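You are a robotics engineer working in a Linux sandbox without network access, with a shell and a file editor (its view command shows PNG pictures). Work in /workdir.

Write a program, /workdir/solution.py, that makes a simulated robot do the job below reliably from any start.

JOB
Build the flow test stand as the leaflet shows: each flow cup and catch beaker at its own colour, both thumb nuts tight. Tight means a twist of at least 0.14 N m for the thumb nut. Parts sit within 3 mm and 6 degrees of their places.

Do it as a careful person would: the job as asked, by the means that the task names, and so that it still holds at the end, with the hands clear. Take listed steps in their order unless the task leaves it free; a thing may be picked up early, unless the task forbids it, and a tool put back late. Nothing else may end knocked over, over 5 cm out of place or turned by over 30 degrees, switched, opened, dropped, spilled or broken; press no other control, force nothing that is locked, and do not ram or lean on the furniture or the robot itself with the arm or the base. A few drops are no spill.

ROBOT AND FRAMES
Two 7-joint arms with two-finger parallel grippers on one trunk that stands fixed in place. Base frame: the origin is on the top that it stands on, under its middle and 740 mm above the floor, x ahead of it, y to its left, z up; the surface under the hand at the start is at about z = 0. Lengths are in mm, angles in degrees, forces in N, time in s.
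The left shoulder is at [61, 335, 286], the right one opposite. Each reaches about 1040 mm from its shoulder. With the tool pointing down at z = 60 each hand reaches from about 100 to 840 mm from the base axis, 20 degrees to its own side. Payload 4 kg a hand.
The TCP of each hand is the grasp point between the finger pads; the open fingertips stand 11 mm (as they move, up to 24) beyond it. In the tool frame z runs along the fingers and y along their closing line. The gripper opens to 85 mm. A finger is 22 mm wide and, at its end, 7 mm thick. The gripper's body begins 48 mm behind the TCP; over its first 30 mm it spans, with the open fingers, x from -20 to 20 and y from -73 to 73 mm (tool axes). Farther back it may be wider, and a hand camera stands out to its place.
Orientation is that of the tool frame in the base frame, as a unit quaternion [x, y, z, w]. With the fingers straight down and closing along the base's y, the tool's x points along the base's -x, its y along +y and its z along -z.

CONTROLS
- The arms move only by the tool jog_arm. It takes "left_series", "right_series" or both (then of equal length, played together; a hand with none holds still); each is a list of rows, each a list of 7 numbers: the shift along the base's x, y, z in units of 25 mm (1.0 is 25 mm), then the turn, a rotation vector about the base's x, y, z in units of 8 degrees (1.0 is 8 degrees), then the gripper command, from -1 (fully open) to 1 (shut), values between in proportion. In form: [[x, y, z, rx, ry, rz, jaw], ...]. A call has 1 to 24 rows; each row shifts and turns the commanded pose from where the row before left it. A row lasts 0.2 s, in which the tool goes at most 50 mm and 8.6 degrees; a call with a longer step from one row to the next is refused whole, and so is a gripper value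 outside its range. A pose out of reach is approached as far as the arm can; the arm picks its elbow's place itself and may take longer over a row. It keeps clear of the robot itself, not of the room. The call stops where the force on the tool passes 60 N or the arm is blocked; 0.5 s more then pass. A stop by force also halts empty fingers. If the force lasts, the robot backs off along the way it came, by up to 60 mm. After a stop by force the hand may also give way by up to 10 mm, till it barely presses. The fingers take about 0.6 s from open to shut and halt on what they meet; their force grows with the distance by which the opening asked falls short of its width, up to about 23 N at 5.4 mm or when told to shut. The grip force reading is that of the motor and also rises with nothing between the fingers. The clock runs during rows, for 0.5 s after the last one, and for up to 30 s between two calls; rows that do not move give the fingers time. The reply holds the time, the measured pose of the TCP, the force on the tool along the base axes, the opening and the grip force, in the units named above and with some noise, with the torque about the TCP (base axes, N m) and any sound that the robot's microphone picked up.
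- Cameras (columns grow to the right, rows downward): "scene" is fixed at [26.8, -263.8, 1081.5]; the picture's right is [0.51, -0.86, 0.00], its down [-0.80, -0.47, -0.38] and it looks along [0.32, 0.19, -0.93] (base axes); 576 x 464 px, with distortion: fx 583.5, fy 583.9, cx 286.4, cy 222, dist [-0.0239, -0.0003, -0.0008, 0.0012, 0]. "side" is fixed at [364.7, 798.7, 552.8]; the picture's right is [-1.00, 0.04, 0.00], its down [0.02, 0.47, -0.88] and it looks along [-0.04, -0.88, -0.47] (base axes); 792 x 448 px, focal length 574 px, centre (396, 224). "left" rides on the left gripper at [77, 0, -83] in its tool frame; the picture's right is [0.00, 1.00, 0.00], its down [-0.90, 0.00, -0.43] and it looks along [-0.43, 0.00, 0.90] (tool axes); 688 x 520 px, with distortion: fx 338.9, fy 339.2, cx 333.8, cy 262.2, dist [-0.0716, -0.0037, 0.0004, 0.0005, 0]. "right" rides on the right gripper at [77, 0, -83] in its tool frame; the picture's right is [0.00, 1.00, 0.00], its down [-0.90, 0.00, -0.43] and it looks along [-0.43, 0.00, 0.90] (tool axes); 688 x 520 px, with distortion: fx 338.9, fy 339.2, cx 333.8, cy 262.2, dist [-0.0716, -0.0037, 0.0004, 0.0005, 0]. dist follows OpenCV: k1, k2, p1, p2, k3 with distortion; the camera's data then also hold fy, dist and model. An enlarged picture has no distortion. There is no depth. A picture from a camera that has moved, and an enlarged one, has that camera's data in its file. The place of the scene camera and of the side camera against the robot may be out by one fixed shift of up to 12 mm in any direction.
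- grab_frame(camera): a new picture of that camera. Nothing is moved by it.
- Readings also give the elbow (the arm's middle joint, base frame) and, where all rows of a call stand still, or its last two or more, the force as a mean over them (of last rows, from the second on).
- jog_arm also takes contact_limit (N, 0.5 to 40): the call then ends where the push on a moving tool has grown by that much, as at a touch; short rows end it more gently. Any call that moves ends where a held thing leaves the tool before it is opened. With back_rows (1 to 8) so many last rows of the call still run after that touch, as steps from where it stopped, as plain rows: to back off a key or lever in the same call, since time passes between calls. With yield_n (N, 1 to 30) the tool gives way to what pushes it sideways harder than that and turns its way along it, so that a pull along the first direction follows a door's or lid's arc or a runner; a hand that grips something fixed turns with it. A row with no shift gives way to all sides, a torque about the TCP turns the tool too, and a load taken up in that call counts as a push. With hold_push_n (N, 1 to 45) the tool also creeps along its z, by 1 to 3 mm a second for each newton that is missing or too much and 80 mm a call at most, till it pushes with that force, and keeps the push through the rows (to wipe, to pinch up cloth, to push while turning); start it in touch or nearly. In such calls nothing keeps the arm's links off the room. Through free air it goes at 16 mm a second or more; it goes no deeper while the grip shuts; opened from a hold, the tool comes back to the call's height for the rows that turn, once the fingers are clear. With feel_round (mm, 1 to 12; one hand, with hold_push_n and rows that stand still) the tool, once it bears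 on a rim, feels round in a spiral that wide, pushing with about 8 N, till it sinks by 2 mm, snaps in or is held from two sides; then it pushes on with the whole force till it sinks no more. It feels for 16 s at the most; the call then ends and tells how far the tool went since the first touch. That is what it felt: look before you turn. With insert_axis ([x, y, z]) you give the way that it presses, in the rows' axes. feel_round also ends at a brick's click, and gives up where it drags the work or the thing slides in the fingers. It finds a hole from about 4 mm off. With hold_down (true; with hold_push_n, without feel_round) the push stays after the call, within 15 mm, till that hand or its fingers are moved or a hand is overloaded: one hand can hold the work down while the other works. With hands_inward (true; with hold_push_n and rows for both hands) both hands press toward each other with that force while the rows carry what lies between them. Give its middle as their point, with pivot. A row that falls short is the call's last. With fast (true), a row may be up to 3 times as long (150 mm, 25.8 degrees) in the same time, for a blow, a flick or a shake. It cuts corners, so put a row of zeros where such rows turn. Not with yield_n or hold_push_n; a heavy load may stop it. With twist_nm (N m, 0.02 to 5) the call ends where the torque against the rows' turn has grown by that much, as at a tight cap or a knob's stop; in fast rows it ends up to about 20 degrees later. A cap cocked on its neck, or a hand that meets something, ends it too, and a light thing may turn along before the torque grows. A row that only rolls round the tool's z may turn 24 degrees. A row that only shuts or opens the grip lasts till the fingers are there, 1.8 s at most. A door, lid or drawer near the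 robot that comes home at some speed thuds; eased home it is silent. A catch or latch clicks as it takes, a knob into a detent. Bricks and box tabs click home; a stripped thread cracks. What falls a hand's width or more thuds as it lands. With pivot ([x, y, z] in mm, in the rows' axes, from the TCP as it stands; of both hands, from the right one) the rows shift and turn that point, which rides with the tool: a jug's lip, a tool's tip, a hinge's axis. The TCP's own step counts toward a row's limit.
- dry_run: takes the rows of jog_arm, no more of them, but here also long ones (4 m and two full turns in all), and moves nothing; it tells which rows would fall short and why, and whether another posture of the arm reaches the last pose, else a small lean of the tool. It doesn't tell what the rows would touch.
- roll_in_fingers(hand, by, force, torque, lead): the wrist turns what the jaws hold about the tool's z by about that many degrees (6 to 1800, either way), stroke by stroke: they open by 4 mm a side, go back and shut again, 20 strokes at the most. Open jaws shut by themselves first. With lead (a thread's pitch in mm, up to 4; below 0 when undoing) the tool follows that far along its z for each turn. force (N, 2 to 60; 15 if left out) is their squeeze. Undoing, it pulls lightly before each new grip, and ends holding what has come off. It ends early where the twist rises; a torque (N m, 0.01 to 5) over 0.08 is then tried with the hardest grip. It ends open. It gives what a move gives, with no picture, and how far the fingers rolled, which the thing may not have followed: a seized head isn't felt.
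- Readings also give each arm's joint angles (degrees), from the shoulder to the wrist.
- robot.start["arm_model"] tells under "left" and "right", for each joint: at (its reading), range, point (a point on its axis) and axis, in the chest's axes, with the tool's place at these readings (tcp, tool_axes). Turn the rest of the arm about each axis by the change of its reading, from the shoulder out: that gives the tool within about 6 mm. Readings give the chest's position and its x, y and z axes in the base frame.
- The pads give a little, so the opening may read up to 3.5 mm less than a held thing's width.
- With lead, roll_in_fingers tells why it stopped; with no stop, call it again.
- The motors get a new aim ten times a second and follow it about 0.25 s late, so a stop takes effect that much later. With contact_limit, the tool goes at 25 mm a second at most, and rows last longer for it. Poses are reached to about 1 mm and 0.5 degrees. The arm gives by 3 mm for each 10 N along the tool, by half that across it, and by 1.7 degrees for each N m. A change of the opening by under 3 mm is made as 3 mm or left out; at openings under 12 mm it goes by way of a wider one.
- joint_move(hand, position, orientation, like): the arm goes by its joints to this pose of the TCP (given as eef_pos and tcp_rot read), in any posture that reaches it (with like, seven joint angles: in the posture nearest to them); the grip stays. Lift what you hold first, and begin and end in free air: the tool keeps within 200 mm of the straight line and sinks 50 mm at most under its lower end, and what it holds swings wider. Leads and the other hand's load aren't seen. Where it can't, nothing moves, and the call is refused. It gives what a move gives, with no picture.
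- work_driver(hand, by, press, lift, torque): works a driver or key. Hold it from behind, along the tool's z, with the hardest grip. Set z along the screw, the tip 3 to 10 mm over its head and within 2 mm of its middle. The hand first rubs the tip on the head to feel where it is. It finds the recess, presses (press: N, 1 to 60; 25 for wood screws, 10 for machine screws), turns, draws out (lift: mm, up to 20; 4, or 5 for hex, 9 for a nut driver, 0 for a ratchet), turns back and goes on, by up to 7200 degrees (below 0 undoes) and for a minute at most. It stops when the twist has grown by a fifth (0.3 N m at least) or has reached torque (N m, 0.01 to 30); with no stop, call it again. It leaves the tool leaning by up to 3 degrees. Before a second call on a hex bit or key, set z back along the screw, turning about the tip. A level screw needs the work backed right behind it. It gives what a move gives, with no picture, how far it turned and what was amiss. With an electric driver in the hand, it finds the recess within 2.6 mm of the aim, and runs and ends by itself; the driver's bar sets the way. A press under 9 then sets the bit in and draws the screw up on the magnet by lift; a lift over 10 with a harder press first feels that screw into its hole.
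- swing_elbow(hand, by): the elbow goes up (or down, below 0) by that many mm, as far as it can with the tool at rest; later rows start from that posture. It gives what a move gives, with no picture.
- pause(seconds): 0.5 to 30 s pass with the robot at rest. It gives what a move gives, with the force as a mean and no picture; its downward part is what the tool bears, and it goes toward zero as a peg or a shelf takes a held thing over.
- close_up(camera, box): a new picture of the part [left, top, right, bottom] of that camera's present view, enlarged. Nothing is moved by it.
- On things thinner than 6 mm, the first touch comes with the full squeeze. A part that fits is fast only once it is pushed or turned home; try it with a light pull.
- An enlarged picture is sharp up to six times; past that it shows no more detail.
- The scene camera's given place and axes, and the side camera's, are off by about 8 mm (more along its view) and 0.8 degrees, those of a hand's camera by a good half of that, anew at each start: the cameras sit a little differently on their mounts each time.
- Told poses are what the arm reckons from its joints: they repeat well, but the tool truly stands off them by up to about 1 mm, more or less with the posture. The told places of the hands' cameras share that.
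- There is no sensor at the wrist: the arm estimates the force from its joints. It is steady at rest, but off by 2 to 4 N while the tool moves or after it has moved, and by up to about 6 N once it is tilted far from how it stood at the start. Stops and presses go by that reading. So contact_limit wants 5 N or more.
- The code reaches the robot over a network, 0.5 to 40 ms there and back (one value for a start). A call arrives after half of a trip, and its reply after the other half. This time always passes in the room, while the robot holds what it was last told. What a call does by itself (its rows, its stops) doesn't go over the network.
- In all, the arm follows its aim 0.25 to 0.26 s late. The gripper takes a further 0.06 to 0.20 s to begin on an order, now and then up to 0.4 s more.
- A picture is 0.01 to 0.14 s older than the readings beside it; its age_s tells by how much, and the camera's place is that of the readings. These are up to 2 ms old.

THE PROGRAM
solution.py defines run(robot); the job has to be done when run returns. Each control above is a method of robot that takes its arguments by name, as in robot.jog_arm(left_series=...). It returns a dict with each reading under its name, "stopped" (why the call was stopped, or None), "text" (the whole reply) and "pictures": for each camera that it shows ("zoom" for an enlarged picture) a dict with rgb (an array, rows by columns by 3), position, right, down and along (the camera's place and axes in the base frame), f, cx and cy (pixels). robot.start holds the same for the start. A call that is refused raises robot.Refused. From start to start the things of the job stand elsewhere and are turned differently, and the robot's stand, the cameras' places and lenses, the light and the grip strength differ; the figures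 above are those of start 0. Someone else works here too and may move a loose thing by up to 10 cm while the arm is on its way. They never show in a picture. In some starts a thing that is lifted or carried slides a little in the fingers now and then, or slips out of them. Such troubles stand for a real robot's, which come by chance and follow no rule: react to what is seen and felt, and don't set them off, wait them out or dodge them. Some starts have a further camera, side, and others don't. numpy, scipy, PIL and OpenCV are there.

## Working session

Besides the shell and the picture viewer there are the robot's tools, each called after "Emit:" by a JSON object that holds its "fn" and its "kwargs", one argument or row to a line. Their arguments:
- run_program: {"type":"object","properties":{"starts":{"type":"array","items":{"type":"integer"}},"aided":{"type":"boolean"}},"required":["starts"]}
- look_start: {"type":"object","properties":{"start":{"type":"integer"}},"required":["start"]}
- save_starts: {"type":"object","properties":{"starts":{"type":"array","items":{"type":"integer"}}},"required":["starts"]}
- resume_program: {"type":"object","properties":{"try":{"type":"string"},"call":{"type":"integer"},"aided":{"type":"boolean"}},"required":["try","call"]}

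Start 0 reads:
time_s: 0.0
left_eef_pos: [534.8, 93.4, 281.9]
left_tcp_rot: [0.0, 1.0, 0.0, -0.001]
left_force: [0.0, 0.0, 0.0]
left_wrist_torque: [0.0, 0.0, 0.0]
left_grip_width: 85.1
left_grip_force: 0.1
left_joint angles: [10.7, 34.9, -30.0, 67.0, 16.7, 82.2, 141.6]
left_elbow: [295.1, 292.1, 632.9]
right_eef_pos: [433.3, -327.7, 319.9]
right_tcp_rot: [0.0, 1.0, 0.0, 0.0]
right_force: [0.0, 0.0, 0.0]
right_wrist_torque: [0.0, 0.0, 0.0]
right_grip_width: 85.1
right_grip_force: 0.0
right_joint angles: [123.1, -42.4, 77.1, 95.6, 41.2, 94.5, 133.6]
right_elbow: [220.8, -558.1, 601.0]
chest position: [-0.1, 0.1, 285.7]
chest axes: [[1.0, 0.0004, 0.0], [-0.0004, 1.0, 0.0], [0.0, 0.0, 1.0]]
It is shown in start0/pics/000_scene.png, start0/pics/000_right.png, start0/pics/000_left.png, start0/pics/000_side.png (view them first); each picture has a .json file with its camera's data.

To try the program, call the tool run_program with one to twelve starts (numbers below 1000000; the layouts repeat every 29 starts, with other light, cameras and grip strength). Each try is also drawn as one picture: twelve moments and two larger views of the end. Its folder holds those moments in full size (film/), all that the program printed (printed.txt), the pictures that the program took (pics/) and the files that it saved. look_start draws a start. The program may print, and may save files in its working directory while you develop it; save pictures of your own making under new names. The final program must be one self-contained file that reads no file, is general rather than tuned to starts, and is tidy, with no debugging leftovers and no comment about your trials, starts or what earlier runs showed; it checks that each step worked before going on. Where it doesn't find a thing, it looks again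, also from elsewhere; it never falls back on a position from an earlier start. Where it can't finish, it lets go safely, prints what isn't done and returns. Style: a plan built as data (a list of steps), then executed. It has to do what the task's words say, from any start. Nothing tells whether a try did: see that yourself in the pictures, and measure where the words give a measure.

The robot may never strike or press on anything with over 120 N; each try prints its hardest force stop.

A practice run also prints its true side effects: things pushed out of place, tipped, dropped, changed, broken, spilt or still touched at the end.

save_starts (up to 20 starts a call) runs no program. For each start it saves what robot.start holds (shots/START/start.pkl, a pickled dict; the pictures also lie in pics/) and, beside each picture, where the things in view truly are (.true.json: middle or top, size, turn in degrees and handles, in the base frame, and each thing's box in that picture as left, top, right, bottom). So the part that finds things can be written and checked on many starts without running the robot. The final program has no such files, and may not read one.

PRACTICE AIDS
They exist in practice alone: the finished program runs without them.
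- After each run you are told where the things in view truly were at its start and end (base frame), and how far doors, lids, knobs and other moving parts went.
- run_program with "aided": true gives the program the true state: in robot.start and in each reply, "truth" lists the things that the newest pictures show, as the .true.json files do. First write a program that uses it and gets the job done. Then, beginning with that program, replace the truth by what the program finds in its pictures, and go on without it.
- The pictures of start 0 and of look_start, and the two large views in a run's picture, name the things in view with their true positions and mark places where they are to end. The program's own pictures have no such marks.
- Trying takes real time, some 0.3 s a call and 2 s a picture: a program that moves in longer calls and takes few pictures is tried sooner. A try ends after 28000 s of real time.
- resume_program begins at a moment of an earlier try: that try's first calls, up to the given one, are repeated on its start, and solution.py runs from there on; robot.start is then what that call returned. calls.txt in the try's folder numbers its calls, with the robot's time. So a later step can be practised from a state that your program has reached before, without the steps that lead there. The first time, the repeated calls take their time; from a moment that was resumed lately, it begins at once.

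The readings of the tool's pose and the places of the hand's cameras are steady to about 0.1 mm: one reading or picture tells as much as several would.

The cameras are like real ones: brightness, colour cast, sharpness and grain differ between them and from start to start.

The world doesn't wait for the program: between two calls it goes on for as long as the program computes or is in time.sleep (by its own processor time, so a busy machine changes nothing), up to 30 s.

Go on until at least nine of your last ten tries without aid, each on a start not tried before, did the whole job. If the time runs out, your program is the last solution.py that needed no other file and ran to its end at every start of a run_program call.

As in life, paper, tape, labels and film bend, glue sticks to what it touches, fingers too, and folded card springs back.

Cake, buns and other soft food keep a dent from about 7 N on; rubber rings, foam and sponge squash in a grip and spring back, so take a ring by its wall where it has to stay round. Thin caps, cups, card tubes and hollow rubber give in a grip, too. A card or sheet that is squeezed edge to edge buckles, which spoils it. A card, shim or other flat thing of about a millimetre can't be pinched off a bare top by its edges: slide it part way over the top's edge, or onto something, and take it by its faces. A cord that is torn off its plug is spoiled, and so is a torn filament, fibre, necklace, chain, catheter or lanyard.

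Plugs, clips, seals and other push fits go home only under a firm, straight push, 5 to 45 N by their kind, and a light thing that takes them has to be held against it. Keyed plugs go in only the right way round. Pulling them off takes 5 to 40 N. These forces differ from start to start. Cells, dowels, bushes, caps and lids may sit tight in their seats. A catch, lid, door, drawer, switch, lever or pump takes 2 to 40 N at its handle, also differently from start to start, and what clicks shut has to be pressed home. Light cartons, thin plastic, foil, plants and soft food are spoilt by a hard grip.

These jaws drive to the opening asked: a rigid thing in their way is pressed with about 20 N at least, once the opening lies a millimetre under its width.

```bash
cd /workdir; ls -laR . | head -50; nproc; python3 --version; cat start0/pics/*.json
```

```text
.:
total 16
drwxr-xr-x  4 agent agent 4096 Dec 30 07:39 .
drwxr-xr-x 22 root  root  4096 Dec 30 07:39 ..
drwxr-xr-x  2 agent agent 4096 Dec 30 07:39 pics
drwxr-xr-x  3 agent agent 4096 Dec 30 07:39 start0

./pics:
total 8
drwxr-xr-x 2 agent agent 4096 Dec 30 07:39 .
drwxr-xr-x 4 agent agent 4096 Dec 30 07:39 ..

./start0:
total 12
drwxr-xr-x 3 agent agent 4096 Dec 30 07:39 .
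drwxr-xr-x 4 agent agent 4096 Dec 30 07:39 ..
drwxr-xr-x 2 agent agent 4096 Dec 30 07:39 pics

./start0/pics:
total 1864
drwxr-xr-x 2 agent agent   4096 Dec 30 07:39 .
drwxr-xr-x 3 agent agent   4096 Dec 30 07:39 ..
-rw-r--r-- 1 agent agent    269 Jan  1  1970 000_left.json
-rw-r--r-- 1 agent agent 523113 Jan  1  1970 000_left.png
-rw-r--r-- 1 agent agent    270 Jan  1  1970 000_right.json
-rw-r--r-- 1 agent agent 432076 Jan  1  1970 000_right.png
-rw-r--r-- 1 agent agent    275 Jan  1  1970 000_scene.json
-rw-r--r-- 1 agent agent 420321 Jan  1  1970 000_scene.png
-rw-r--r-- 1 agent agent    194 Jan  1  1970 000_side.json
-rw-r--r-- 1 agent agent 503128 Jan  1  1970 000_side.png
2
Python 3.13.15
{"position": [456.7, 93.2, 363.6], "right": [-0.0008, 1.0, 0.001], "down": [0.9037, 0.0003, 0.4281], "along": [0.4281, 0.0013, -0.9038], "f": 338.9, "cx": 333.8, "cy": 262.2, "fy": 339.2, "dist": [-0.0716, -0.0037, 0.0004, 0.0005, 0], "model": "radial", "age_s": 0.025}{"position": [355.3, -327.0, 403.6], "right": [-0.0016, 1.0, 0.0003], "down": [0.9033, 0.0014, 0.429], "along": [0.429, 0.0009, -0.9033], "f": 338.9, "cx": 333.8, "cy": 262.2, "fy": 339.2, "dist": [-0.0716, -0.0037, 0.0004, 0.0005, 0], "model": "radial", "age_s": 0.039}{"position": [26.8, -263.8, 1081.5], "right": [0.5077, -0.8615, 0.0], "down": [-0.7979, -0.4702, -0.3772], "along": [0.3249, 0.1915, -0.9261], "f": 583.5, "cx": 286.4, "cy": 222.0, "fy": 583.9, "dist": [-0.0239, -0.0003, -0.0008, 0.0012, 0], "model": "radial", "age_s": 0.11}{"position": [364.7, 798.7, 552.8], "right": [-0.999, 0.0443, 0.0], "down": [0.0209, 0.4698, -0.8825], "along": [-0.0391, -0.8817, -0.4702], "f": 574.3, "cx": 396.0, "cy": 224.0, "age_s": 0.103}
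```

View /workdir/start0/pics/000_scene.png

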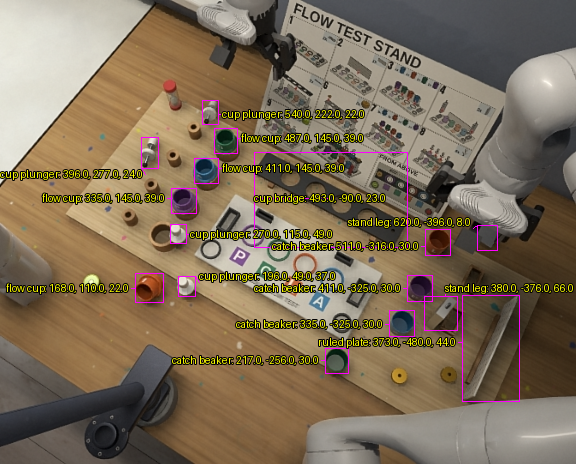

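View /workdir/start0/pics/000_right.png

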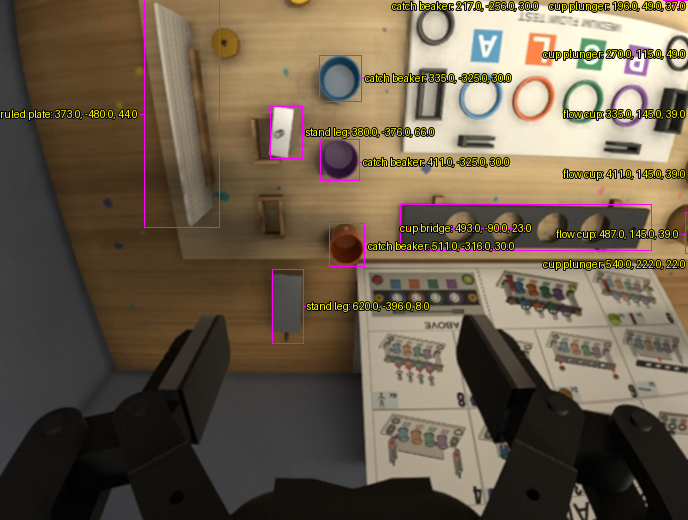

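View /workdir/start0/pics/000_left.png

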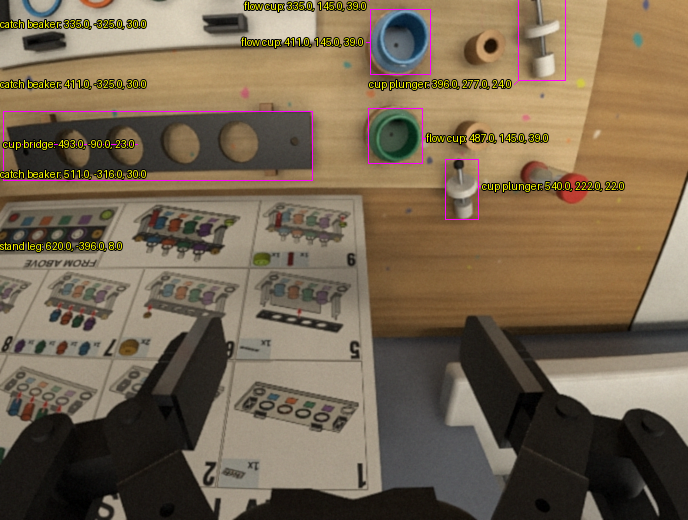

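View /workdir/start0/pics/000_side.png

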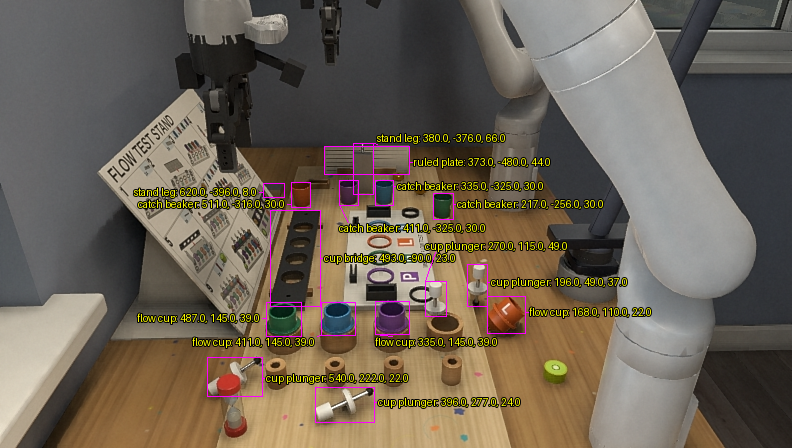

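Emit:
{"fn": "save_starts", "kwargs": {
  "starts": [0,1,2,3,4,5,6,7,8,9,10,11,12,13,14,15,16,17,18,19]
}}

```text
shots/0: start.pkl, pics/000_scene.true.json, pics/000_right.true.json, pics/000_left.true.json, pics/000_side.true.json
shots/1: start.pkl, pics/000_scene.true.json, pics/000_right.true.json, pics/000_left.true.json, pics/000_side.true.json
shots/2: start.pkl, pics/000_scene.true.json, pics/000_right.true.json, pics/000_left.true.json, pics/000_side.true.json
shots/3: start.pkl, pics/000_scene.true.json, pics/000_right.true.json, pics/000_left.true.json, pics/000_side.true.json
shots/4: start.pkl, pics/000_scene.true.json, pics/000_right.true.json, pics/000_left.true.json, pics/000_side.true.json
shots/5: start.pkl, pics/000_scene.true.json, pics/000_right.true.json, pics/000_left.true.json, pics/000_side.true.json
shots/6: start.pkl, pics/000_scene.true.json, pics/000_right.true.json, pics/000_left.true.json, pics/000_side.true.json
shots/7: start.pkl, pics/000_scene.true.json, pics/000_right.true.json, pics/000_left.true.json, pics/000_side.true.json
shots/8: start.pkl, pics/000_scene.true.json, pics/000_right.true.json, pics/000_left.true.json, pics/000_side.true.json
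shots/9: start.pkl, pics/000_scene.true.json, pics/000_right.true.json, pics/000_left.true.json, pics/000_side.true.json
shots/10: start.pkl, pics/000_scene.true.json, pics/000_right.true.json, pics/000_left.true.json, pics/000_side.true.json
shots/11: start.pkl, pics/000_scene.true.json, pics/000_right.true.json, pics/000_left.true.json, pics/000_side.true.json
shots/12: start.pkl, pics/000_scene.true.json, pics/000_right.true.json, pics/000_left.true.json, pics/000_side.true.json
shots/13: start.pkl, pics/000_scene.true.json, pics/000_right.true.json, pics/000_left.true.json, pics/000_side.true.json
shots/14: start.pkl, pics/000_scene.true.json, pics/000_right.true.json, pics/000_left.true.json, pics/000_side.true.json
shots/15: start.pkl, pics/000_scene.true.json, pics/000_right.true.json, pics/000_left.true.json, pics/000_side.true.json
shots/16: start.pkl, pics/000_scene.true.json, pics/000_right.true.json, pics/000_left.true.json, pics/000_side.true.json
shots/17: start.pkl, pics/000_scene.true.json, pics/000_right.true.json, pics/000_left.true.json, pics/000_side.true.json
shots/18: start.pkl, pics/000_scene.true.json, pics/000_right.true.json, pics/000_left.true.json, pics/000_side.true.json
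shots/19: start.pkl, pics/000_scene.true.json, pics/000_right.true.json, pics/000_left.true.json, pics/000_side.true.json
```

```bash
cd /workdir; ls -R shots | head -40; ls pics | head; cat shots/0/*scene*.true.json || cat shots/0/pics/*scene*true.json
```

```text
shots:
0
1
10
11
12
13
14
15
16
17
18
19
2
3
4
5
6
7
8
9

shots/0:
pics
start.pkl

shots/0/pics:
000_left.json
000_left.png
000_left.true.json
000_right.json
000_right.png
000_right.true.json
000_scene.json
000_scene.png
000_scene.true.json
000_side.json
000_side.png
000_side.true.json

{"time_s": 0.0, "things": [{"name": "stand leg", "centre": [380.0, -376.0, 66.0], "size": [16.0, 40.0, 114.0], "yaw": -100.0, "tilt": 0, "foot_top_z": [9.0, 123.0], "box": [424, 296, 457, 330]}, {"name": "stand leg", "centre": [620.0, -396.0, 8.0], "size": [16.0, 40.0, 114.0], "yaw": 87.0, "tilt": 90, "foot_top_z": [0.0, 16.0], "box": [477, 225, 497, 250]}, {"name": "cup bridge", "centre": [493.0, -90.0, 23.0], "size": [316.0, 54.0, 8.0], "yaw": -90.0, "tilt": 0, "foot_top_z": [19.0, 27.0], "box": [254, 152, 407, 247]}, {"name": "catch beaker", "centre": [411.0, -325.0, 30.0], "size": [40.0, 38.0, 42.0], "yaw": -90.0, "tilt": 0, "foot_top_z": [9.0, 51.0], "box": [407, 275, 432, 301]}, {"name": "flow cup", "centre": [335.0, 145.0, 39.0], "size": [48.0, 45.0, 56.0], "yaw": -90.0, "tilt": 0, "foot_top_z": [11.0, 67.0], "box": [171, 188, 196, 213]}, {"name": "cup plunger", "centre": [270.0, 115.0, 49.0], "size": [31.0, 30.0, 74.0], "yaw": 27.0, "tilt": 4, "foot_top_z": [11.0, 87.0], "box": [170, 224, 186, 243]}, {"name": "catch beaker", "centre": [217.0, -256.0, 30.0], "size": [40.0, 38.0, 42.0], "yaw": -114.0, "tilt": 0, "foot_top_z": [9.0, 51.0], "box": [325, 348, 348, 373]}, {"name": "flow cup", "centre": [487.0, 145.0, 39.0],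 "size": [48.0, 45.0, 56.0], "yaw": -90.0, "tilt": 0, "foot_top_z": [11.0, 67.0], "box": [214, 128, 237, 153]}, {"name": "cup plunger", "centre": [196.0, 49.0, 37.0], "size": [31.0, 30.0, 74.0], "yaw": -102.0, "tilt": 0, "foot_top_z": [0.0, 74.0], "box": [178, 276, 195, 296]}, {"name": "catch beaker", "centre": [511.0, -316.0, 30.0], "size": [40.0, 38.0, 42.0], "yaw": -78.0, "tilt": 0, "foot_top_z": [9.0, 51.0], "box": [425, 229, 450, 255]}, {"name": "flow cup", "centre": [168.0, 110.0, 22.0], "size": [48.0, 45.0, 56.0], "yaw": 123.0, "tilt": 46, "foot_top_z": [-21.0, 64.0], "box": [135, 273, 163, 302]}, {"name": "cup plunger", "centre": [540.0, 222.0, 22.0], "size": [31.0, 30.0, 74.0], "yaw": 112.0, "tilt": 114, "foot_top_z": [-6.0, 51.0], "box": [202, 100, 218, 124]}, {"name": "catch beaker", "centre": [335.0, -325.0, 30.0], "size": [40.0, 38.0, 42.0], "yaw": -90.0, "tilt": 0, "foot_top_z": [9.0, 51.0], "box": [389, 310, 414, 336]}, {"name": "flow cup", "centre": [411.0, 145.0, 39.0], "size": [48.0, 45.0, 56.0], "yaw": -90.0, "tilt": 0, "foot_top_z": [11.0, 67.0], "box": [194, 158, 218, 183]}, {"name": "cup plunger", "centre": [396.0, 277.0, 24.0], "size": [31.0, 30.0, 74.0], "yaw": 112.0, "tilt": 100, "foot_top_z": [2.0, 45.0], "box": [141, 137, 158, 168]}, {"name": "ruled plate", "centre": [373.0, -480.0, 44.0], "size": [199.0, 3.0, 70.0], "yaw": 0.0, "tilt": 0, "foot_top_z": [9.0, 79.0], "box": [462, 295, 519, 401]}]}cat: 'shots/0/*scene*.true.json': No such file or directory
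```

Emit:
{"fn": "save_starts", "kwargs": {
  "starts": [20,21,22,23,24,25,26,27,28]
}}

```text
shots/20: start.pkl, pics/000_scene.true.json, pics/000_right.true.json, pics/000_left.true.json, pics/000_side.true.json
shots/21: start.pkl, pics/000_scene.true.json, pics/000_right.true.json, pics/000_left.true.json, pics/000_side.true.json
shots/22: start.pkl, pics/000_scene.true.json, pics/000_right.true.json, pics/000_left.true.json, pics/000_side.true.json
shots/23: start.pkl, pics/000_scene.true.json, pics/000_right.true.json, pics/000_left.true.json, pics/000_side.true.json
shots/24: start.pkl, pics/000_scene.true.json, pics/000_right.true.json, pics/000_left.true.json, pics/000_side.true.json
shots/25: start.pkl, pics/000_scene.true.json, pics/000_right.true.json, pics/000_left.true.json, pics/000_side.true.json
shots/26: start.pkl, pics/000_scene.true.json, pics/000_right.true.json, pics/000_left.true.json, pics/000_side.true.json
shots/27: start.pkl, pics/000_scene.true.json, pics/000_right.true.json, pics/000_left.true.json, pics/000_side.true.json
shots/28: start.pkl, pics/000_scene.true.json, pics/000_right.true.json, pics/000_left.true.json, pics/000_side.true.json
```

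```bash
cd /workdir; python3 -c "
import pickle
d=pickle.load(open('shots/0/start.pkl','rb'))
for k,v in d.items():
    if k=='pictures':
        for c,p in v.items(): print(c,{a:(b if a!='rgb' else b.shape) for a,b in p.items()})
    else: print(k,repr(v))
"
pip list 2>/dev/null; free -g; which gcc g++ cc
python3 -c "
from PIL import Image
ims=[Image.open(f'shots/{i}/pics/000_scene.png') for i in range(12)]
W,H=ims[0].size
o=Image.new('RGB',(W*3,H*2))
for i in range(6): o.paste(ims[i],((i%3)*W,(i//3)*H))
o.save('m0.png')
for i in range(6): o.paste(ims[i+6],((i%3)*W,(i//3)*H))
o.save('m1.png')
"
```

```text
stopped None
text 'time_s: 0.0\nleft_eef_pos: [534.8, 93.4, 281.9]\nleft_tcp_rot: [0.0, 1.0, 0.0, -0.001]\nleft_force: [0.0, 0.0, 0.0]\nleft_wrist_torque: [0.0, 0.0, 0.0]\nleft_grip_width: 85.1\nleft_grip_force: 0.1\nleft_joint angles: [10.7, 34.9, -30.0, 67.0, 16.7, 82.2, 141.6]\nleft_elbow: [295.1, 292.1, 632.9]\nright_eef_pos: [433.3, -327.7, 319.9]\nright_tcp_rot: [0.0, 1.0, 0.0, 0.0]\nright_force: [0.0, 0.0, 0.0]\nright_wrist_torque: [0.0, 0.0, 0.0]\nright_grip_width: 85.1\nright_grip_force: 0.0\nright_joint angles: [123.1, -42.4, 77.1, 95.6, 41.2, 94.5, 133.6]\nright_elbow: [220.8, -558.1, 601.0]\nchest position: [-0.1, 0.1, 285.7]\nchest axes: [[1.0, 0.0004, 0.0], [-0.0004, 1.0, 0.0], [0.0, 0.0, 1.0]]'
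time_s 0.0
left_eef_pos [534.8, 93.4, 281.9]
left_tcp_rot [0.0, 1.0, 0.0, -0.001]
left_force [0.0, 0.0, 0.0]
left_wrist_torque [0.0, 0.0, 0.0]
left_grip_width 85.1
left_grip_force 0.1
left_joint angles [10.7, 34.9, -30.0, 67.0, 16.7, 82.2, 141.6]
left_elbow [295.1, 292.1, 632.9]
right_eef_pos [433.3, -327.7, 319.9]
right_tcp_rot [0.0, 1.0, 0.0, 0.0]
right_force [0.0, 0.0, 0.0]
right_wrist_torque [0.0, 0.0, 0.0]
right_grip_width 85.1
right_grip_force 0.0
right_joint angles [123.1, -42.4, 77.1, 95.6, 41.2, 94.5, 133.6]
right_elbow [220.8, -558.1, 601.0]
chest position [-0.1, 0.1, 285.7]
chest axes [[1.0, 0.0004, 0.0], [-0.0004, 1.0, 0.0], [0.0, 0.0, 1.0]]
scene {'position': array([  26.8, -263.8, 1081.5]), 'right': array([ 0.5077, -0.8615,  0.    ]), 'down': array([-0.7979, -0.4702, -0.3772]), 'along': array([ 0.3249,  0.1915, -0.9261]), 'f': 583.5, 'cx': 286.4, 'cy': 222.0, 'fy': 583.9, 'dist': array([-0.0239, -0.0003, -0.0008,  0.0012,  0.    ]), 'model': 'radial', 'age_s': 0.11, 'rgb': (464, 576, 3)}
right {'position': array([ 355.3, -327. ,  403.6]), 'right': array([-1.6e-03,  1.0e+00,  3.0e-04]), 'down': array([0.9033, 0.0014, 0.429 ]), 'along': array([ 4.290e-01,  9.000e-04, -9.033e-01]), 'f': 338.9, 'cx': 333.8, 'cy': 262.2, 'fy': 339.2, 'dist': array([-0.0716, -0.0037,  0.0004,  0.0005,  0.    ]), 'model': 'radial', 'age_s': 0.039, 'rgb': (520, 688, 3)}
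left {'position': array([456.7,  93.2, 363.6]), 'right': array([-8.e-04,  1.e+00,  1.e-03]), 'down': array([9.037e-01, 3.000e-04, 4.281e-01]), 'along': array([ 0.4281,  0.0013, -0.9038]), 'f': 338.9, 'cx': 333.8, 'cy': 262.2, 'fy': 339.2, 'dist': array([-0.0716, -0.0037,  0.0004,  0.0005,  0.    ]), 'model': 'radial', 'age_s': 0.025, 'rgb': (520, 688, 3)}
side {'position': array([364.7, 798.7, 552.8]), 'right': array([-0.999 ,  0.0443,  0.    ]), 'down': array([ 0.0209,  0.4698, -0.8825]), 'along': array([-0.0391, -0.8817, -0.4702]), 'f': 574.3, 'cx': 396.0, 'cy': 224.0, 'age_s': 0.103, 'rgb': (448, 792, 3)}
arm_model {'left': {'at': [10.74, 34.93, -29.97, 67.04, 16.74, 82.23, 141.64], 'range': [[-175.0, 175.0], [-126.0, 126.0], [-175.0, 175.0], [2.0, 145.0], [-175.0, 175.0], [-117.0, 117.0], [-175.0, 175.0]], 'point': [[60.0, 330.0, -128.3], [61.0, 335.3, 0.0], [180.5, 319.1, 172.5], [295.3, 291.7, 346.8], [453.5, 158.5, 320.1], [535.6, 93.2, 305.6], [535.2, 93.1, 138.1]], 'axis': [[0.0, 0.0, -1.0], [0.1864, 0.9825, 0.0], [0.5625, -0.1067, 0.8199], [0.5638, 0.7748, -0.286], [0.7762, -0.6154, -0.137], [0.6212, 0.7837, -0.0006], [-0.0018, 0.0006, -1.0]], 'slides': [False, False, False, False, False, False, False], 'tcp': [534.9, 93.2, -3.9], 'tool_axes': [[-1.0, 0.0007, 0.0018], [0.0007, 1.0, 0.0006], [-0.0018, 0.0006, -1.0]]}, 'right': {'at': [123.08, -42.39, 77.09, 95.57, 41.21, 94.51, 133.62], 'range': [[-175.0, 175.0], [-126.0, 126.0], [-175.0, 175.0], [2.0, 145.0], [-175.0, 175.0], [-117.0, 117.0], [-175.0, 175.0]], 'point': [[60.0, -330.0, -128.3], [64.5, -327.1, 0.0], [147.3, -442.4, 155.4], [221.0, -558.2, 315.0], [360.6, -404.6, 335.5], [433.3, -328.0, 343.8], [433.0, -327.9, 176.3]], 'axis': [[0.0, 0.0, 1.0], [-0.8379, -0.5459, 0.0], [-0.368, 0.5649, -0.7385], [-0.5802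, 0.4812, 0.6572], [-0.6874, -0.722, -0.0783], [-0.7243, 0.6895, 0.0005], [0.0007, -0.0001, 1.0]], 'slides': [False, False, False, False, False, False, False], 'tcp': [432.9, -327.9, 34.3], 'tool_axes': [[-1.0, -0.0004, 0.0007], [-0.0004, 1.0, 0.0001], [-0.0007, 0.0001, -1.0]]}}
               total        used        free      shared  buff/cache   available
Mem:               3           0           3           0           0           3
Swap:              0           0           0which: no gcc in (/usr/local/sbin:/usr/local/bin:/usr/sbin:/usr/bin:/sbin:/bin)
which: no g++ in (/usr/local/sbin:/usr/local/bin:/usr/sbin:/usr/bin:/sbin:/bin)
which: no cc in (/usr/local/sbin:/usr/local/bin:/usr/sbin:/usr/bin:/sbin:/bin)
```

```bash
cd /workdir; ls; ls shots | wc -l
```

```text
m0.png
m1.png
pics
shots
start0
29
```

View /workdir/m0.png

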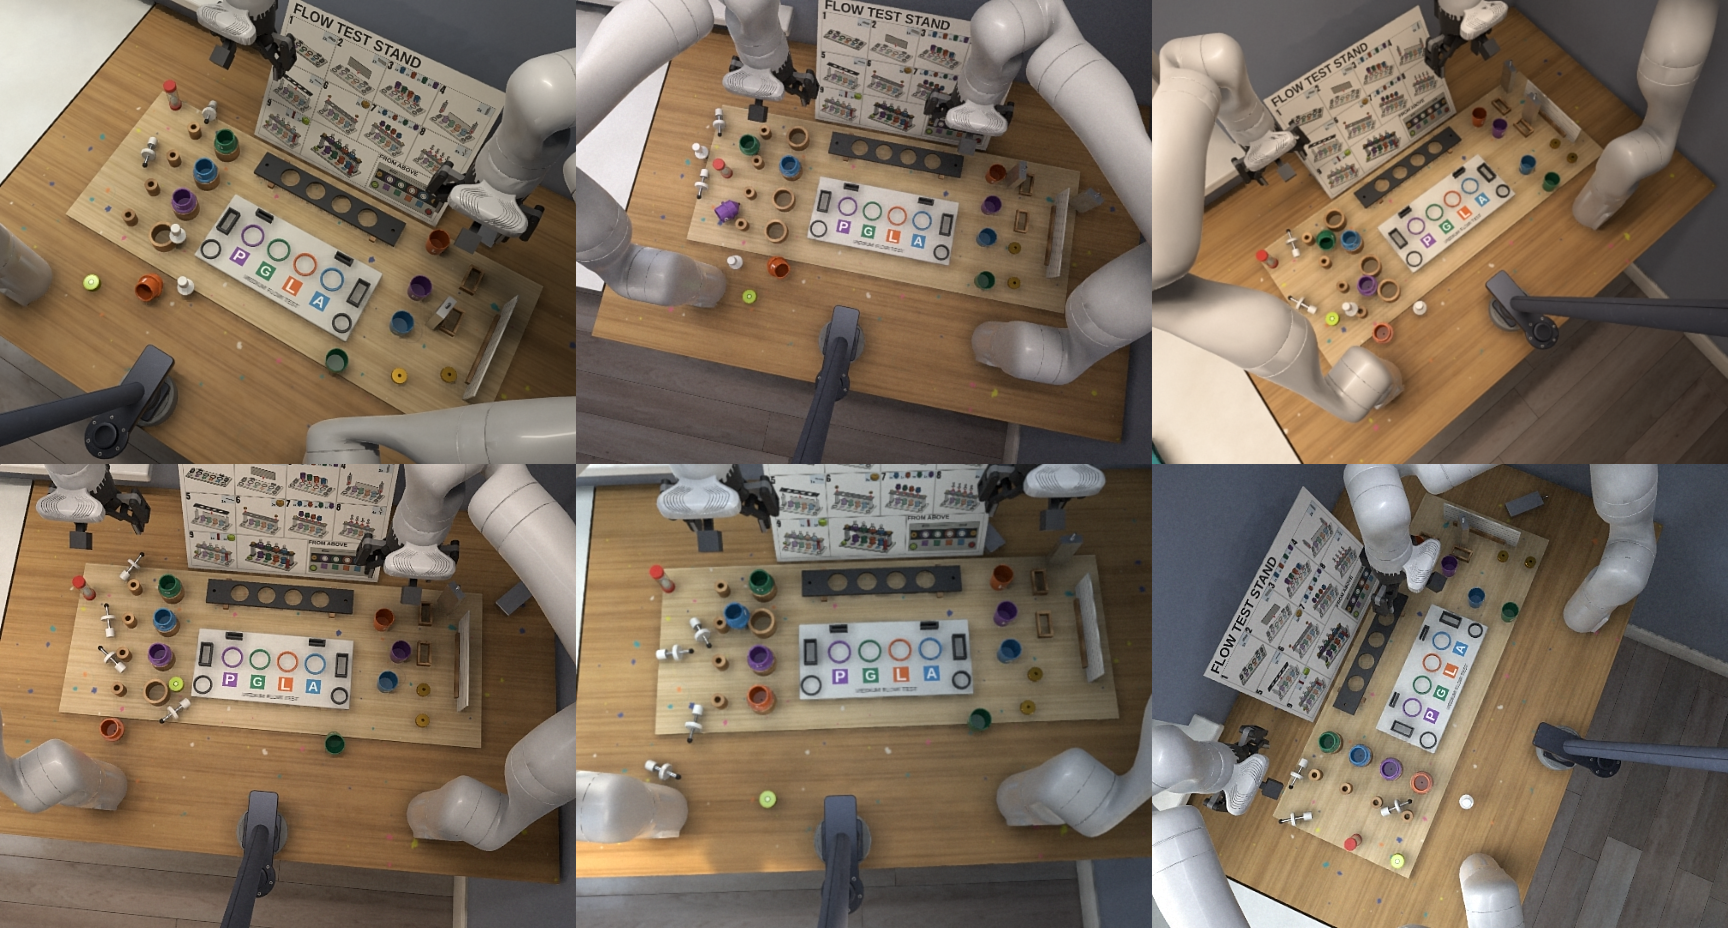

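View /workdir/m1.png

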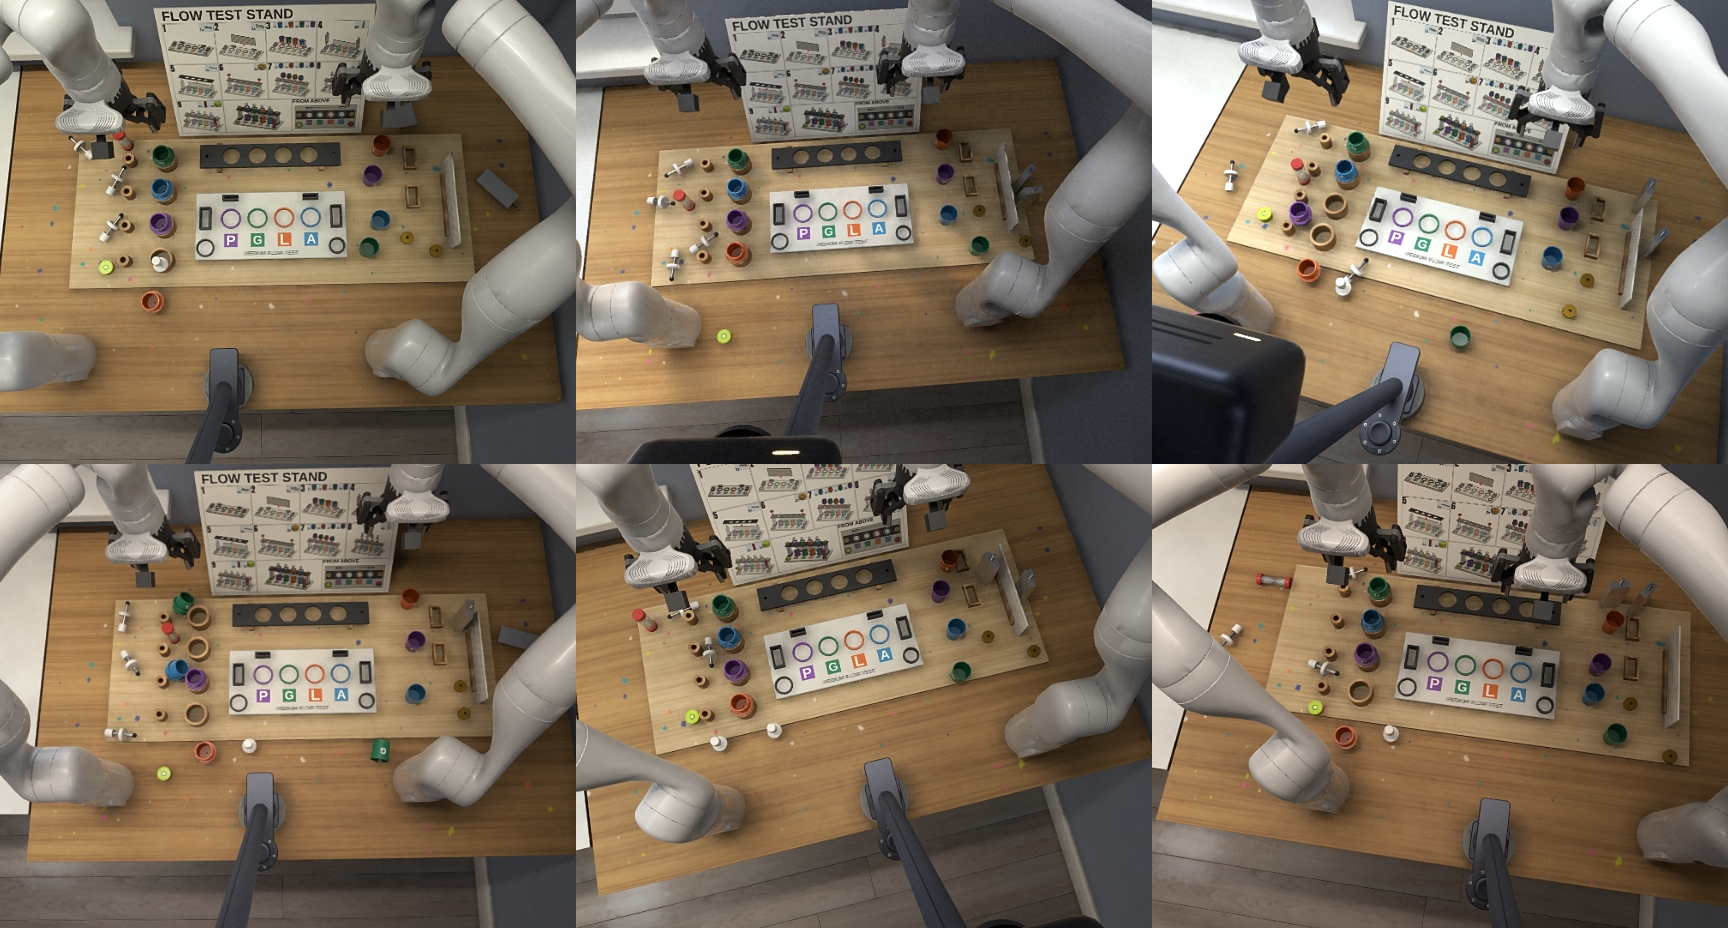

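```bash
cd /workdir; cat > tab.py <<'E'
import json,glob,collections
allt=collections.defaultdict(list)
for s in range(29):
    th={}
    for f in glob.glob(f'shots/{s}/pics/*.true.json'):
        for t in json.load(open(f))['things']:
            th[(t['name'],tuple(t.get('centre',t.get('top'))))]=t
    for t in th.values(): allt[t['name']].append((s,t))
for n,l in allt.items():
    print('==',n,len(l),l[0][1]['size'])
    by=collections.defaultdict(list)
    for s,t in l: by[s].append(t)
    for s,ts in by.items():
        print(s,' | '.join(f"{int(t['centre'][0])},{int(t['centre'][1])},{int(t['centre'][2])} y{int(t['yaw'])} t{t['tilt']}" for t in ts))
E
python3 tab.py
```

```text
== stand leg 58 [16.0, 40.0, 114.0]
0 380,-376,66 y-100 t0 | 620,-396,8 y87 t90
1 407,-479,66 y146 t0 | 435,-317,66 y-86 t0
2 358,-387,66 y-96 t0 | 474,-409,66 y80 t0
3 505,-348,66 y-54 t0 | 548,-510,8 y111 t90
4 609,-298,11 y-90 t88 | 530,-446,66 y2 t0
5 405,-392,66 y-143 t0 | 289,-552,8 y-179 t90
6 618,-398,8 y-79 t90 | 401,-604,8 y133 t90
7 290,-469,66 y-176 t0 | 334,-465,66 y43 t0
8 409,-416,66 y54 t0 | 515,-385,66 y-99 t0
9 418,-455,66 y81 t0 | 373,-603,8 y-164 t90
10 368,-409,66 y-97 t0 | 429,-343,66 y-68 t0
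11 536,-201,66 y13 t0 | 532,-258,66 y-128 t0
12 339,-401,66 y79 t0 | 483,-318,66 y20 t0
13 441,-414,66 y46 t0 | 535,-289,66 y-94 t0
14 408,-508,8 y157 t90 | 538,-275,66 y-94 t0
15 393,-455,66 y-90 t0 | 508,-555,66 y-123 t0
16 617,-341,8 y-146 t90 | 620,-247,20 y-84 t90
17 499,-354,66 y81 t0 | 483,-305,66 y-90 t0
18 359,-381,66 y106 t0 | 322,-319,66 y101 t0
19 391,-425,66 y-91 t0 | 452,-335,66 y-111 t0
20 393,-355,66 y-90 t0 | 530,-354,66 y165 t0
21 464,-402,66 y-113 t0 | 490,-320,66 y27 t0
22 393,-405,66 y-90 t0 | 507,-471,66 y-84 t0
23 445,-378,66 y98 t0 | 612,-457,20 y95 t90
24 539,-362,66 y-44 t0 | 483,-305,66 y-90 t0
25 379,-419,66 y18 t0 | 472,-417,66 y120 t0
26 407,-417,66 y176 t0 | 509,-345,66 y94 t0
27 369,-469,66 y28 t0 | 363,-333,66 y-52 t0
28 339,-416,66 y-31 t0 | 524,-358,66 y167 t0
== cup bridge 29 [316.0, 54.0, 8.0]
0 493,-90,23 y-90 t0
1 443,-40,23 y-90 t0
2 443,-40,23 y-90 t0
3 493,10,23 y-90 t0
4 493,-90,23 y-90 t0
5 493,-40,23 y-90 t0
6 493,-90,23 y-90 t0
7 443,-40,23 y-90 t0
8 493,10,23 y-90 t0
9 443,-90,23 y-90 t0
10 493,10,23 y-90 t0
11 493,60,23 y-90 t0
12 443,-40,23 y-90 t0
13 493,10,23 y-90 t0
14 493,10,23 y-90 t0
15 493,-140,23 y-90 t0
16 493,10,23 y-90 t0
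17 493,10,23 y-90 t0
18 443,-40,23 y-90 t0
19 493,10,23 y-90 t0
20 493,-40,23 y-90 t0
21 443,-40,23 y-90 t0
22 493,-90,23 y-90 t0
23 493,-90,23 y-90 t0
24 493,10,23 y-90 t0
25 493,10,23 y-90 t0
26 493,10,23 y-90 t0
27 493,-40,23 y-90 t0
28 493,10,23 y-90 t0
== catch beaker 116 [40.0, 38.0, 42.0]
0 411,-325,30 y-90 t0 | 217,-256,30 y-114 t0 | 511,-316,30 y-78 t0 | 335,-325,30 y-90 t0
1 361,-275,30 y-90 t0 | 189,-285,30 y-57 t0 | 437,-275,30 y-90 t0 | 285,-275,30 y-90 t0
2 376,-294,30 y88 t0 | 175,-291,30 y-47 t0 | 437,-275,30 y-90 t0 | 248,-277,30 y162 t0
3 386,-251,30 y-68 t0 | 188,-128,26 y105 t21 | 454,-213,30 y114 t0 | 319,-227,30 y93 t0
4 411,-325,30 y-90 t0 | 204,-257,30 y-16 t0 | 487,-325,30 y-90 t0 | 335,-325,30 y-90 t0
5 404,-305,30 y85 t0 | 226,-253,30 y-131 t0 | 498,-322,30 y-55 t0 | 313,-255,30 y-95 t0
6 436,-314,30 y-65 t0 | 276,-298,30 y100 t0 | 507,-338,30 y-137 t0 | 335,-325,30 y-90 t0
7 369,-293,30 y-91 t0 | 188,-348,30 y12 t0 | 461,-301,30 y32 t0 | 266,-287,30 y21 t0
8 433,-242,30 y158 t0 | 130,-86,21 y-37 t0 | 509,-244,30 y10 t0 | 335,-225,30 y-90 t0
9 367,-347,30 y-104 t0 | 124,-258,18 y-102 t86 | 471,-342,30 y149 t0 | 245,-338,30 y-122 t0
10 411,-233,30 y-33 t0 | 219,-224,30 y-165 t0 | 479,-273,30 y-107 t0 | 316,-241,30 y-54 t0
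11 383,-185,30 y96 t0 | 240,-223,30 y-48 t0 | 483,-207,30 y-1 t0 | 317,-175,30 y-13 t0
12 347,-290,30 y136 t0 | 163,-259,30 y86 t0 | 423,-287,30 y-101 t0 | 270,-292,30 y57 t0
13 394,-236,30 y-40 t0 | 168,-110,18 y79 t87 | 487,-225,30 y-90 t0 | 283,-236,30 y107 t0
14 397,-254,30 y-106 t0 | 261,-277,30 y-72 t0 | 474,-263,30 y152 t0 | 335,-225,30 y-90 t0
15 411,-375,30 y-90 t0 | 147,-260,21 y162 t0 | 490,-393,30 y96 t0 | 335,-375,30 y-90 t0
16 401,-250,30 y-2 t0 | 220,-272,30 y-139 t0 | 487,-225,30 y-90 t0 | 335,-225,30 y-90 t0
17 411,-225,30 y-90 t0 | 178,-180,21 y139 t0 | 487,-225,30 y-90 t0 | 336,-248,30 y15 t0
18 361,-275,30 y-90 t0 | 209,-275,30 y-90 t0 | 437,-275,30 y-90 t0 | 285,-275,30 y-90 t0
19 384,-216,30 y140 t0 | 155,-169,18 y-79 t88 | 504,-244,30 y-1 t0 | 295,-197,30 y54 t0
20 411,-275,30 y-90 t0 | 90,-202,21 y124 t0 | 487,-275,30 y-90 t0 | 315,-252,30 y-106 t0
21 361,-275,30 y-90 t0 | 209,-275,30 y-90 t0 | 427,-275,30 y82 t0 | 271,-301,30 y171 t0
22 411,-356,30 y-90 t0 | 256,-348,30 y-165 t0 | 487,-325,30 y-90 t0 | 323,-353,30 y-121 t0
23 411,-325,30 y-90 t0 | 245,-344,30 y-17 t0 | 516,-345,30 y7 t0 | 335,-325,30 y-90 t0
24 426,-227,30 y26 t0 | 158,-185,18 y-96 t88 | 487,-225,30 y-90 t0 | 335,-225,30 y-90 t0
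25 411,-225,30 y-90 t0 | 240,-226,30 y90 t0 | 498,-261,30 y-68 t0 | 335,-225,30 y-90 t0
26 400,-255,30 y5 t0 | 150,-138,21 y-166 t0 | 498,-247,30 y84 t0 | 335,-225,30 y-90 t0
27 411,-275,30 y-90 t0 | 252,-313,30 y20 t0 | 471,-311,30 y77 t0 | 317,-268,30 y-87 t0
28 406,-238,30 y122 t0 | 127,-83,21 y82 t0 | 487,-225,30 y-90 t0 | 303,-201,30 y-80 t0
== flow cup 116 [48.0, 45.0, 56.0]
0 335,145,39 y-90 t0 | 487,145,39 y-90 t0 | 168,110,22 y123 t46 | 411,145,39 y-90 t0
1 237,312,30 y11 t75 | 393,299,37 y28 t0 | 133,177,22 y-12 t45 | 361,195,39 y-90 t0
2 247,228,37 y102 t0 | 408,240,31 y-180 t46 | 139,264,28 y65 t0 | 361,195,39 y-90 t0
3 335,245,39 y-90 t0 | 487,245,39 y-90 t0 | 173,323,28 y23 t0 | 411,245,39 y-90 t0
4 335,145,39 y-90 t0 | 487,145,39 y-90 t0 | 259,145,39 y-90 t0 | 420,190,37 y-174 t7
5 335,195,39 y-90 t0 | 487,195,39 y-90 t0 | 259,195,39 y-90 t0 | 411,195,39 y-90 t0
6 335,145,39 y-90 t0 | 487,145,39 y-90 t0 | 170,159,28 y113 t0 | 411,145,39 y-90 t0
7 285,195,39 y-90 t0 | 437,195,39 y-90 t0 | 209,195,39 y-90 t0 | 361,195,39 y-90 t0
8 290,304,37 y99 t0 | 487,245,39 y-90 t0 | 178,243,28 y-147 t0 | 411,245,39 y-90 t0
9 285,145,39 y-90 t0 | 466,186,31 y-71 t46 | 125,122,28 y-129 t0 | 309,195,31 y-27 t45
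10 335,245,39 y-90 t0 | 487,245,39 y-90 t0 | 259,245,39 y-90 t0 | 411,245,39 y-90 t0
11 335,295,39 y-90 t0 | 487,295,39 y-90 t0 | 160,305,28 y-120 t0 | 411,295,39 y-90 t0
12 285,195,39 y-90 t0 | 437,240,39 y6 t1 | 130,232,22 y10 t46 | 354,240,37 y-167 t5
13 335,245,39 y-90 t0 | 487,245,39 y-90 t0 | 207,208,37 y22 t0 | 411,245,39 y-90 t0
14 335,245,39 y-90 t0 | 487,245,39 y-90 t0 | 259,245,39 y-90 t0 | 411,245,39 y-90 t0
15 335,95,39 y-90 t0 | 487,95,39 y-90 t0 | 259,95,39 y-90 t0 | 449,192,37 y-89 t0
16 335,245,39 y-90 t0 | 487,245,39 y-90 t0 | 185,265,22 y-112 t46 | 411,245,39 y-90 t0
17 335,245,39 y-90 t0 | 487,245,39 y-90 t0 | 165,247,28 y-18 t0 | 411,245,39 y-90 t0
18 285,195,39 y-90 t0 | 437,195,39 y-90 t0 | 209,195,39 y-90 t0 | 361,195,39 y-90 t0
19 335,245,39 y-90 t0 | 487,245,39 y-90 t0 | 149,217,28 y-173 t0 | 411,245,39 y-90 t0
20 335,195,39 y-90 t0 | 487,195,39 y-90 t0 | 160,219,28 y-131 t0 | 411,195,39 y-90 t0
21 285,195,39 y-90 t0 | 437,195,39 y-90 t0 | 130,225,28 y91 t0 | 361,195,39 y-90 t0
22 335,145,39 y-90 t0 | 487,145,39 y-90 t0 | 182,172,22 y90 t46 | 411,145,39 y-90 t0
23 335,145,39 y-90 t0 | 487,145,39 y-90 t0 | 259,145,39 y-90 t0 | 384,190,31 y92 t46
24 335,245,39 y-90 t0 | 487,245,39 y-90 t0 | 259,245,39 y-90 t0 | 411,245,39 y-90 t0
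25 335,245,39 y-90 t0 | 487,245,39 y-90 t0 | 259,245,39 y-90 t0 | 411,245,39 y-90 t0
26 335,245,39 y-90 t0 | 487,245,39 y-90 t0 | 181,238,28 y156 t0 | 411,245,39 y-90 t0
27 335,195,39 y-90 t0 | 487,195,39 y-90 t0 | 259,195,39 y-90 t0 | 411,195,39 y-90 t0
28 335,245,39 y-90 t0 | 487,245,39 y-90 t0 | 171,316,22 y-68 t45 | 411,245,39 y-90 t0
== cup plunger 116 [31.0, 30.0, 74.0]
0 270,115,49 y27 t4 | 196,49,37 y-102 t0 | 540,222,22 y112 t114 | 396,277,24 y112 t100
1 122,267,37 y15 t0 | 284,391,24 y95 t100 | 439,389,24 y108 t100 | 357,408,37 y-60 t0
2 131,164,37 y-65 t0 | 225,289,47 y-98 t6 | 455,311,24 y-105 t100 | 312,374,24 y-64 t100
3 324,352,24 y-38 t100 | 222,204,24 y46 t100 | 408,371,24 y-76 t100 | 537,338,24 y-124 t100
4 133,327,15 y134 t100 | 217,272,24 y80 t100 | 358,312,24 y-179 t100 | 395,263,24 y-21 t100
5 151,194,37 y64 t0 | 289,266,24 y136 t100 | 488,380,24 y-55 t100 | 526,290,24 y33 t100
6 247,142,49 y13 t4 | 335,257,24 y-130 t100 | 442,253,24 y-122 t100 | 522,340,24 y-41 t100
7 194,344,24 y88 t100 | 244,275,24 y-151 t100 | 433,344,24 y34 t100 | 350,379,23 y165 t104
8 206,154,22 y-123 t114 | 162,163,37 y96 t0 | 350,504,15 y100 t100 | 513,375,24 y39 t100
9 137,27,37 y134 t0 | 168,311,24 y172 t100 | 445,321,24 y-102 t100 | 329,299,24 y126 t100
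10 190,306,37 y93 t0 | 190,190,37 y-39 t0 | 395,296,24 y90 t100 | 508,339,24 y17 t100
11 301,381,24 y163 t100 | 180,217,37 y-113 t0 | 527,366,24 y-156 t100 | 342,605,15 y85 t100
12 158,71,22 y-113 t114 | 280,313,24 y-113 t100 | 414,407,37 y89 t0 | 409,304,24 y100 t100
13 159,111,37 y118 t0 | 170,341,37 y160 t0 | 508,309,24 y158 t100 | 380,426,24 y14 t100
14 167,208,37 y-147 t0 | 176,325,37 y-92 t0 | 376,326,24 y8 t100 | 436,434,24 y23 t100
15 163,128,37 y-34 t0 | 282,231,24 y-97 t100 | 436,266,24 y129 t100 | 341,295,22 y-179 t114
16 233,372,24 y-23 t100 | 260,433,24 y115 t100 | 453,336,24 y80 t100 | 543,432,22 y94 t114
17 173,152,37 y-11 t0 | 191,327,37 y-177 t0 | 519,355,24 y50 t101 | 493,416,24 y170 t100
18 230,254,24 y11 t100 | 115,158,15 y-138 t100 | 325,417,15 y-173 t100 | 474,312,24 y148 t100
19 183,391,37 y-66 t0 | 260,213,49 y-162 t3 | 385,470,15 y-150 t100 | 498,422,24 y97 t100
20 183,104,37 y31 t0 | 311,260,24 y168 t100 | 397,371,24 y38 t100 | 434,255,24 y118 t100
21 156,364,22 y-56 t114 | 254,388,24 y106 t100 | 530,254,15 y63 t100 | 368,460,15 y-7 t100
22 299,331,24 y100 t100 | 190,253,37 y26 t0 | 372,227,24 y-163 t100 | 368,280,24 y-109 t100
23 172,134,37 y-80 t0 | 188,72,37 y95 t0 | 550,203,37 y147 t0 | 387,357,37 y15 t0
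24 186,186,37 y-142 t0 | 310,353,24 y-19 t100 | 367,455,22 y168 t114 | 451,306,24 y151 t100
25 253,401,24 y-15 t100 | 151,178,37 y131 t0 | 416,361,24 y-92 t100 | 448,458,37 y-20 t0
26 254,213,49 y138 t3 | 191,112,37 y-9 t0 | 465,380,24 y23 t100 | 399,361,24 y72 t100
27 222,284,24 y-33 t100 | 263,373,24 y-10 t100 | 357,367,24 y-12 t100 | 540,350,24 y-40 t100
28 287,315,24 y-14 t100 | 191,220,37 y-167 t0 | 463,374,24 y-52 t100 | 533,388,22 y104 t114
== ruled plate 29 [199.0, 3.0, 70.0]
0 373,-480,44 y0 t0
1 323,-430,44 y0 t0
2 323,-430,44 y0 t0
3 373,-380,44 y0 t0
4 373,-480,44 y0 t0
5 373,-430,44 y0 t0
6 373,-480,44 y0 t0
7 323,-430,44 y0 t0
8 373,-380,44 y0 t0
9 323,-480,44 y0 t0
10 373,-380,44 y0 t0
11 373,-330,44 y0 t0
12 323,-430,44 y0 t0
13 373,-380,44 y0 t0
14 373,-380,44 y0 t0
15 373,-530,44 y0 t0
16 373,-380,44 y0 t0
17 373,-380,44 y0 t0
18 323,-430,44 y0 t0
19 373,-380,44 y0 t0
20 373,-430,44 y0 t0
21 323,-430,44 y0 t0
22 373,-480,44 y0 t0
23 373,-480,44 y0 t0
24 373,-380,44 y0 t0
25 373,-380,44 y0 t0
26 373,-380,44 y0 t0
27 373,-430,44 y0 t0
28 373,-380,44 y0 t0
```

```bash
cd /workdir; cat > solution.py <<'E'
import numpy as np
from PIL import Image
def run(robot):
    r=robot.jog_arm(left_series=[[-0.3,1.0,0.2,0,0,0,-1]]*8,right_series=[[-0.3,-1.0,0.2,0,0,0,-1]]*8)
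    print(r['text']); print(list(r.keys()), list(r['pictures'].keys()))
    def z(cam,box,name):
        r=robot.close_up(camera=cam,box=box)
        p=r['pictures']['zoom']
        print(name,{k:(v if k!='rgb' else v.shape) for k,v in p.items()})
        Image.fromarray(p['rgb']).save(name+'.png')
    z('scene',[155,0,375,140],'leaf_all')
    z('scene',[155,20,265,85],'leaf_12')
    z('scene',[260,20,370,85],'leaf_34')
    z('scene',[160,55,270,110],'leaf_56')
    z('scene',[260,55,370,110],'leaf_78')
    z('scene',[170,90,290,140],'leaf_9')
    z('scene',[270,90,370,140],'leaf_top')
    z('scene',[180,180,360,270],'base')
    z('scene',[60,120,200,320],'leftparts')
    z('scene',[350,120,530,280],'rightparts')
E
```

```text
(no output)
```

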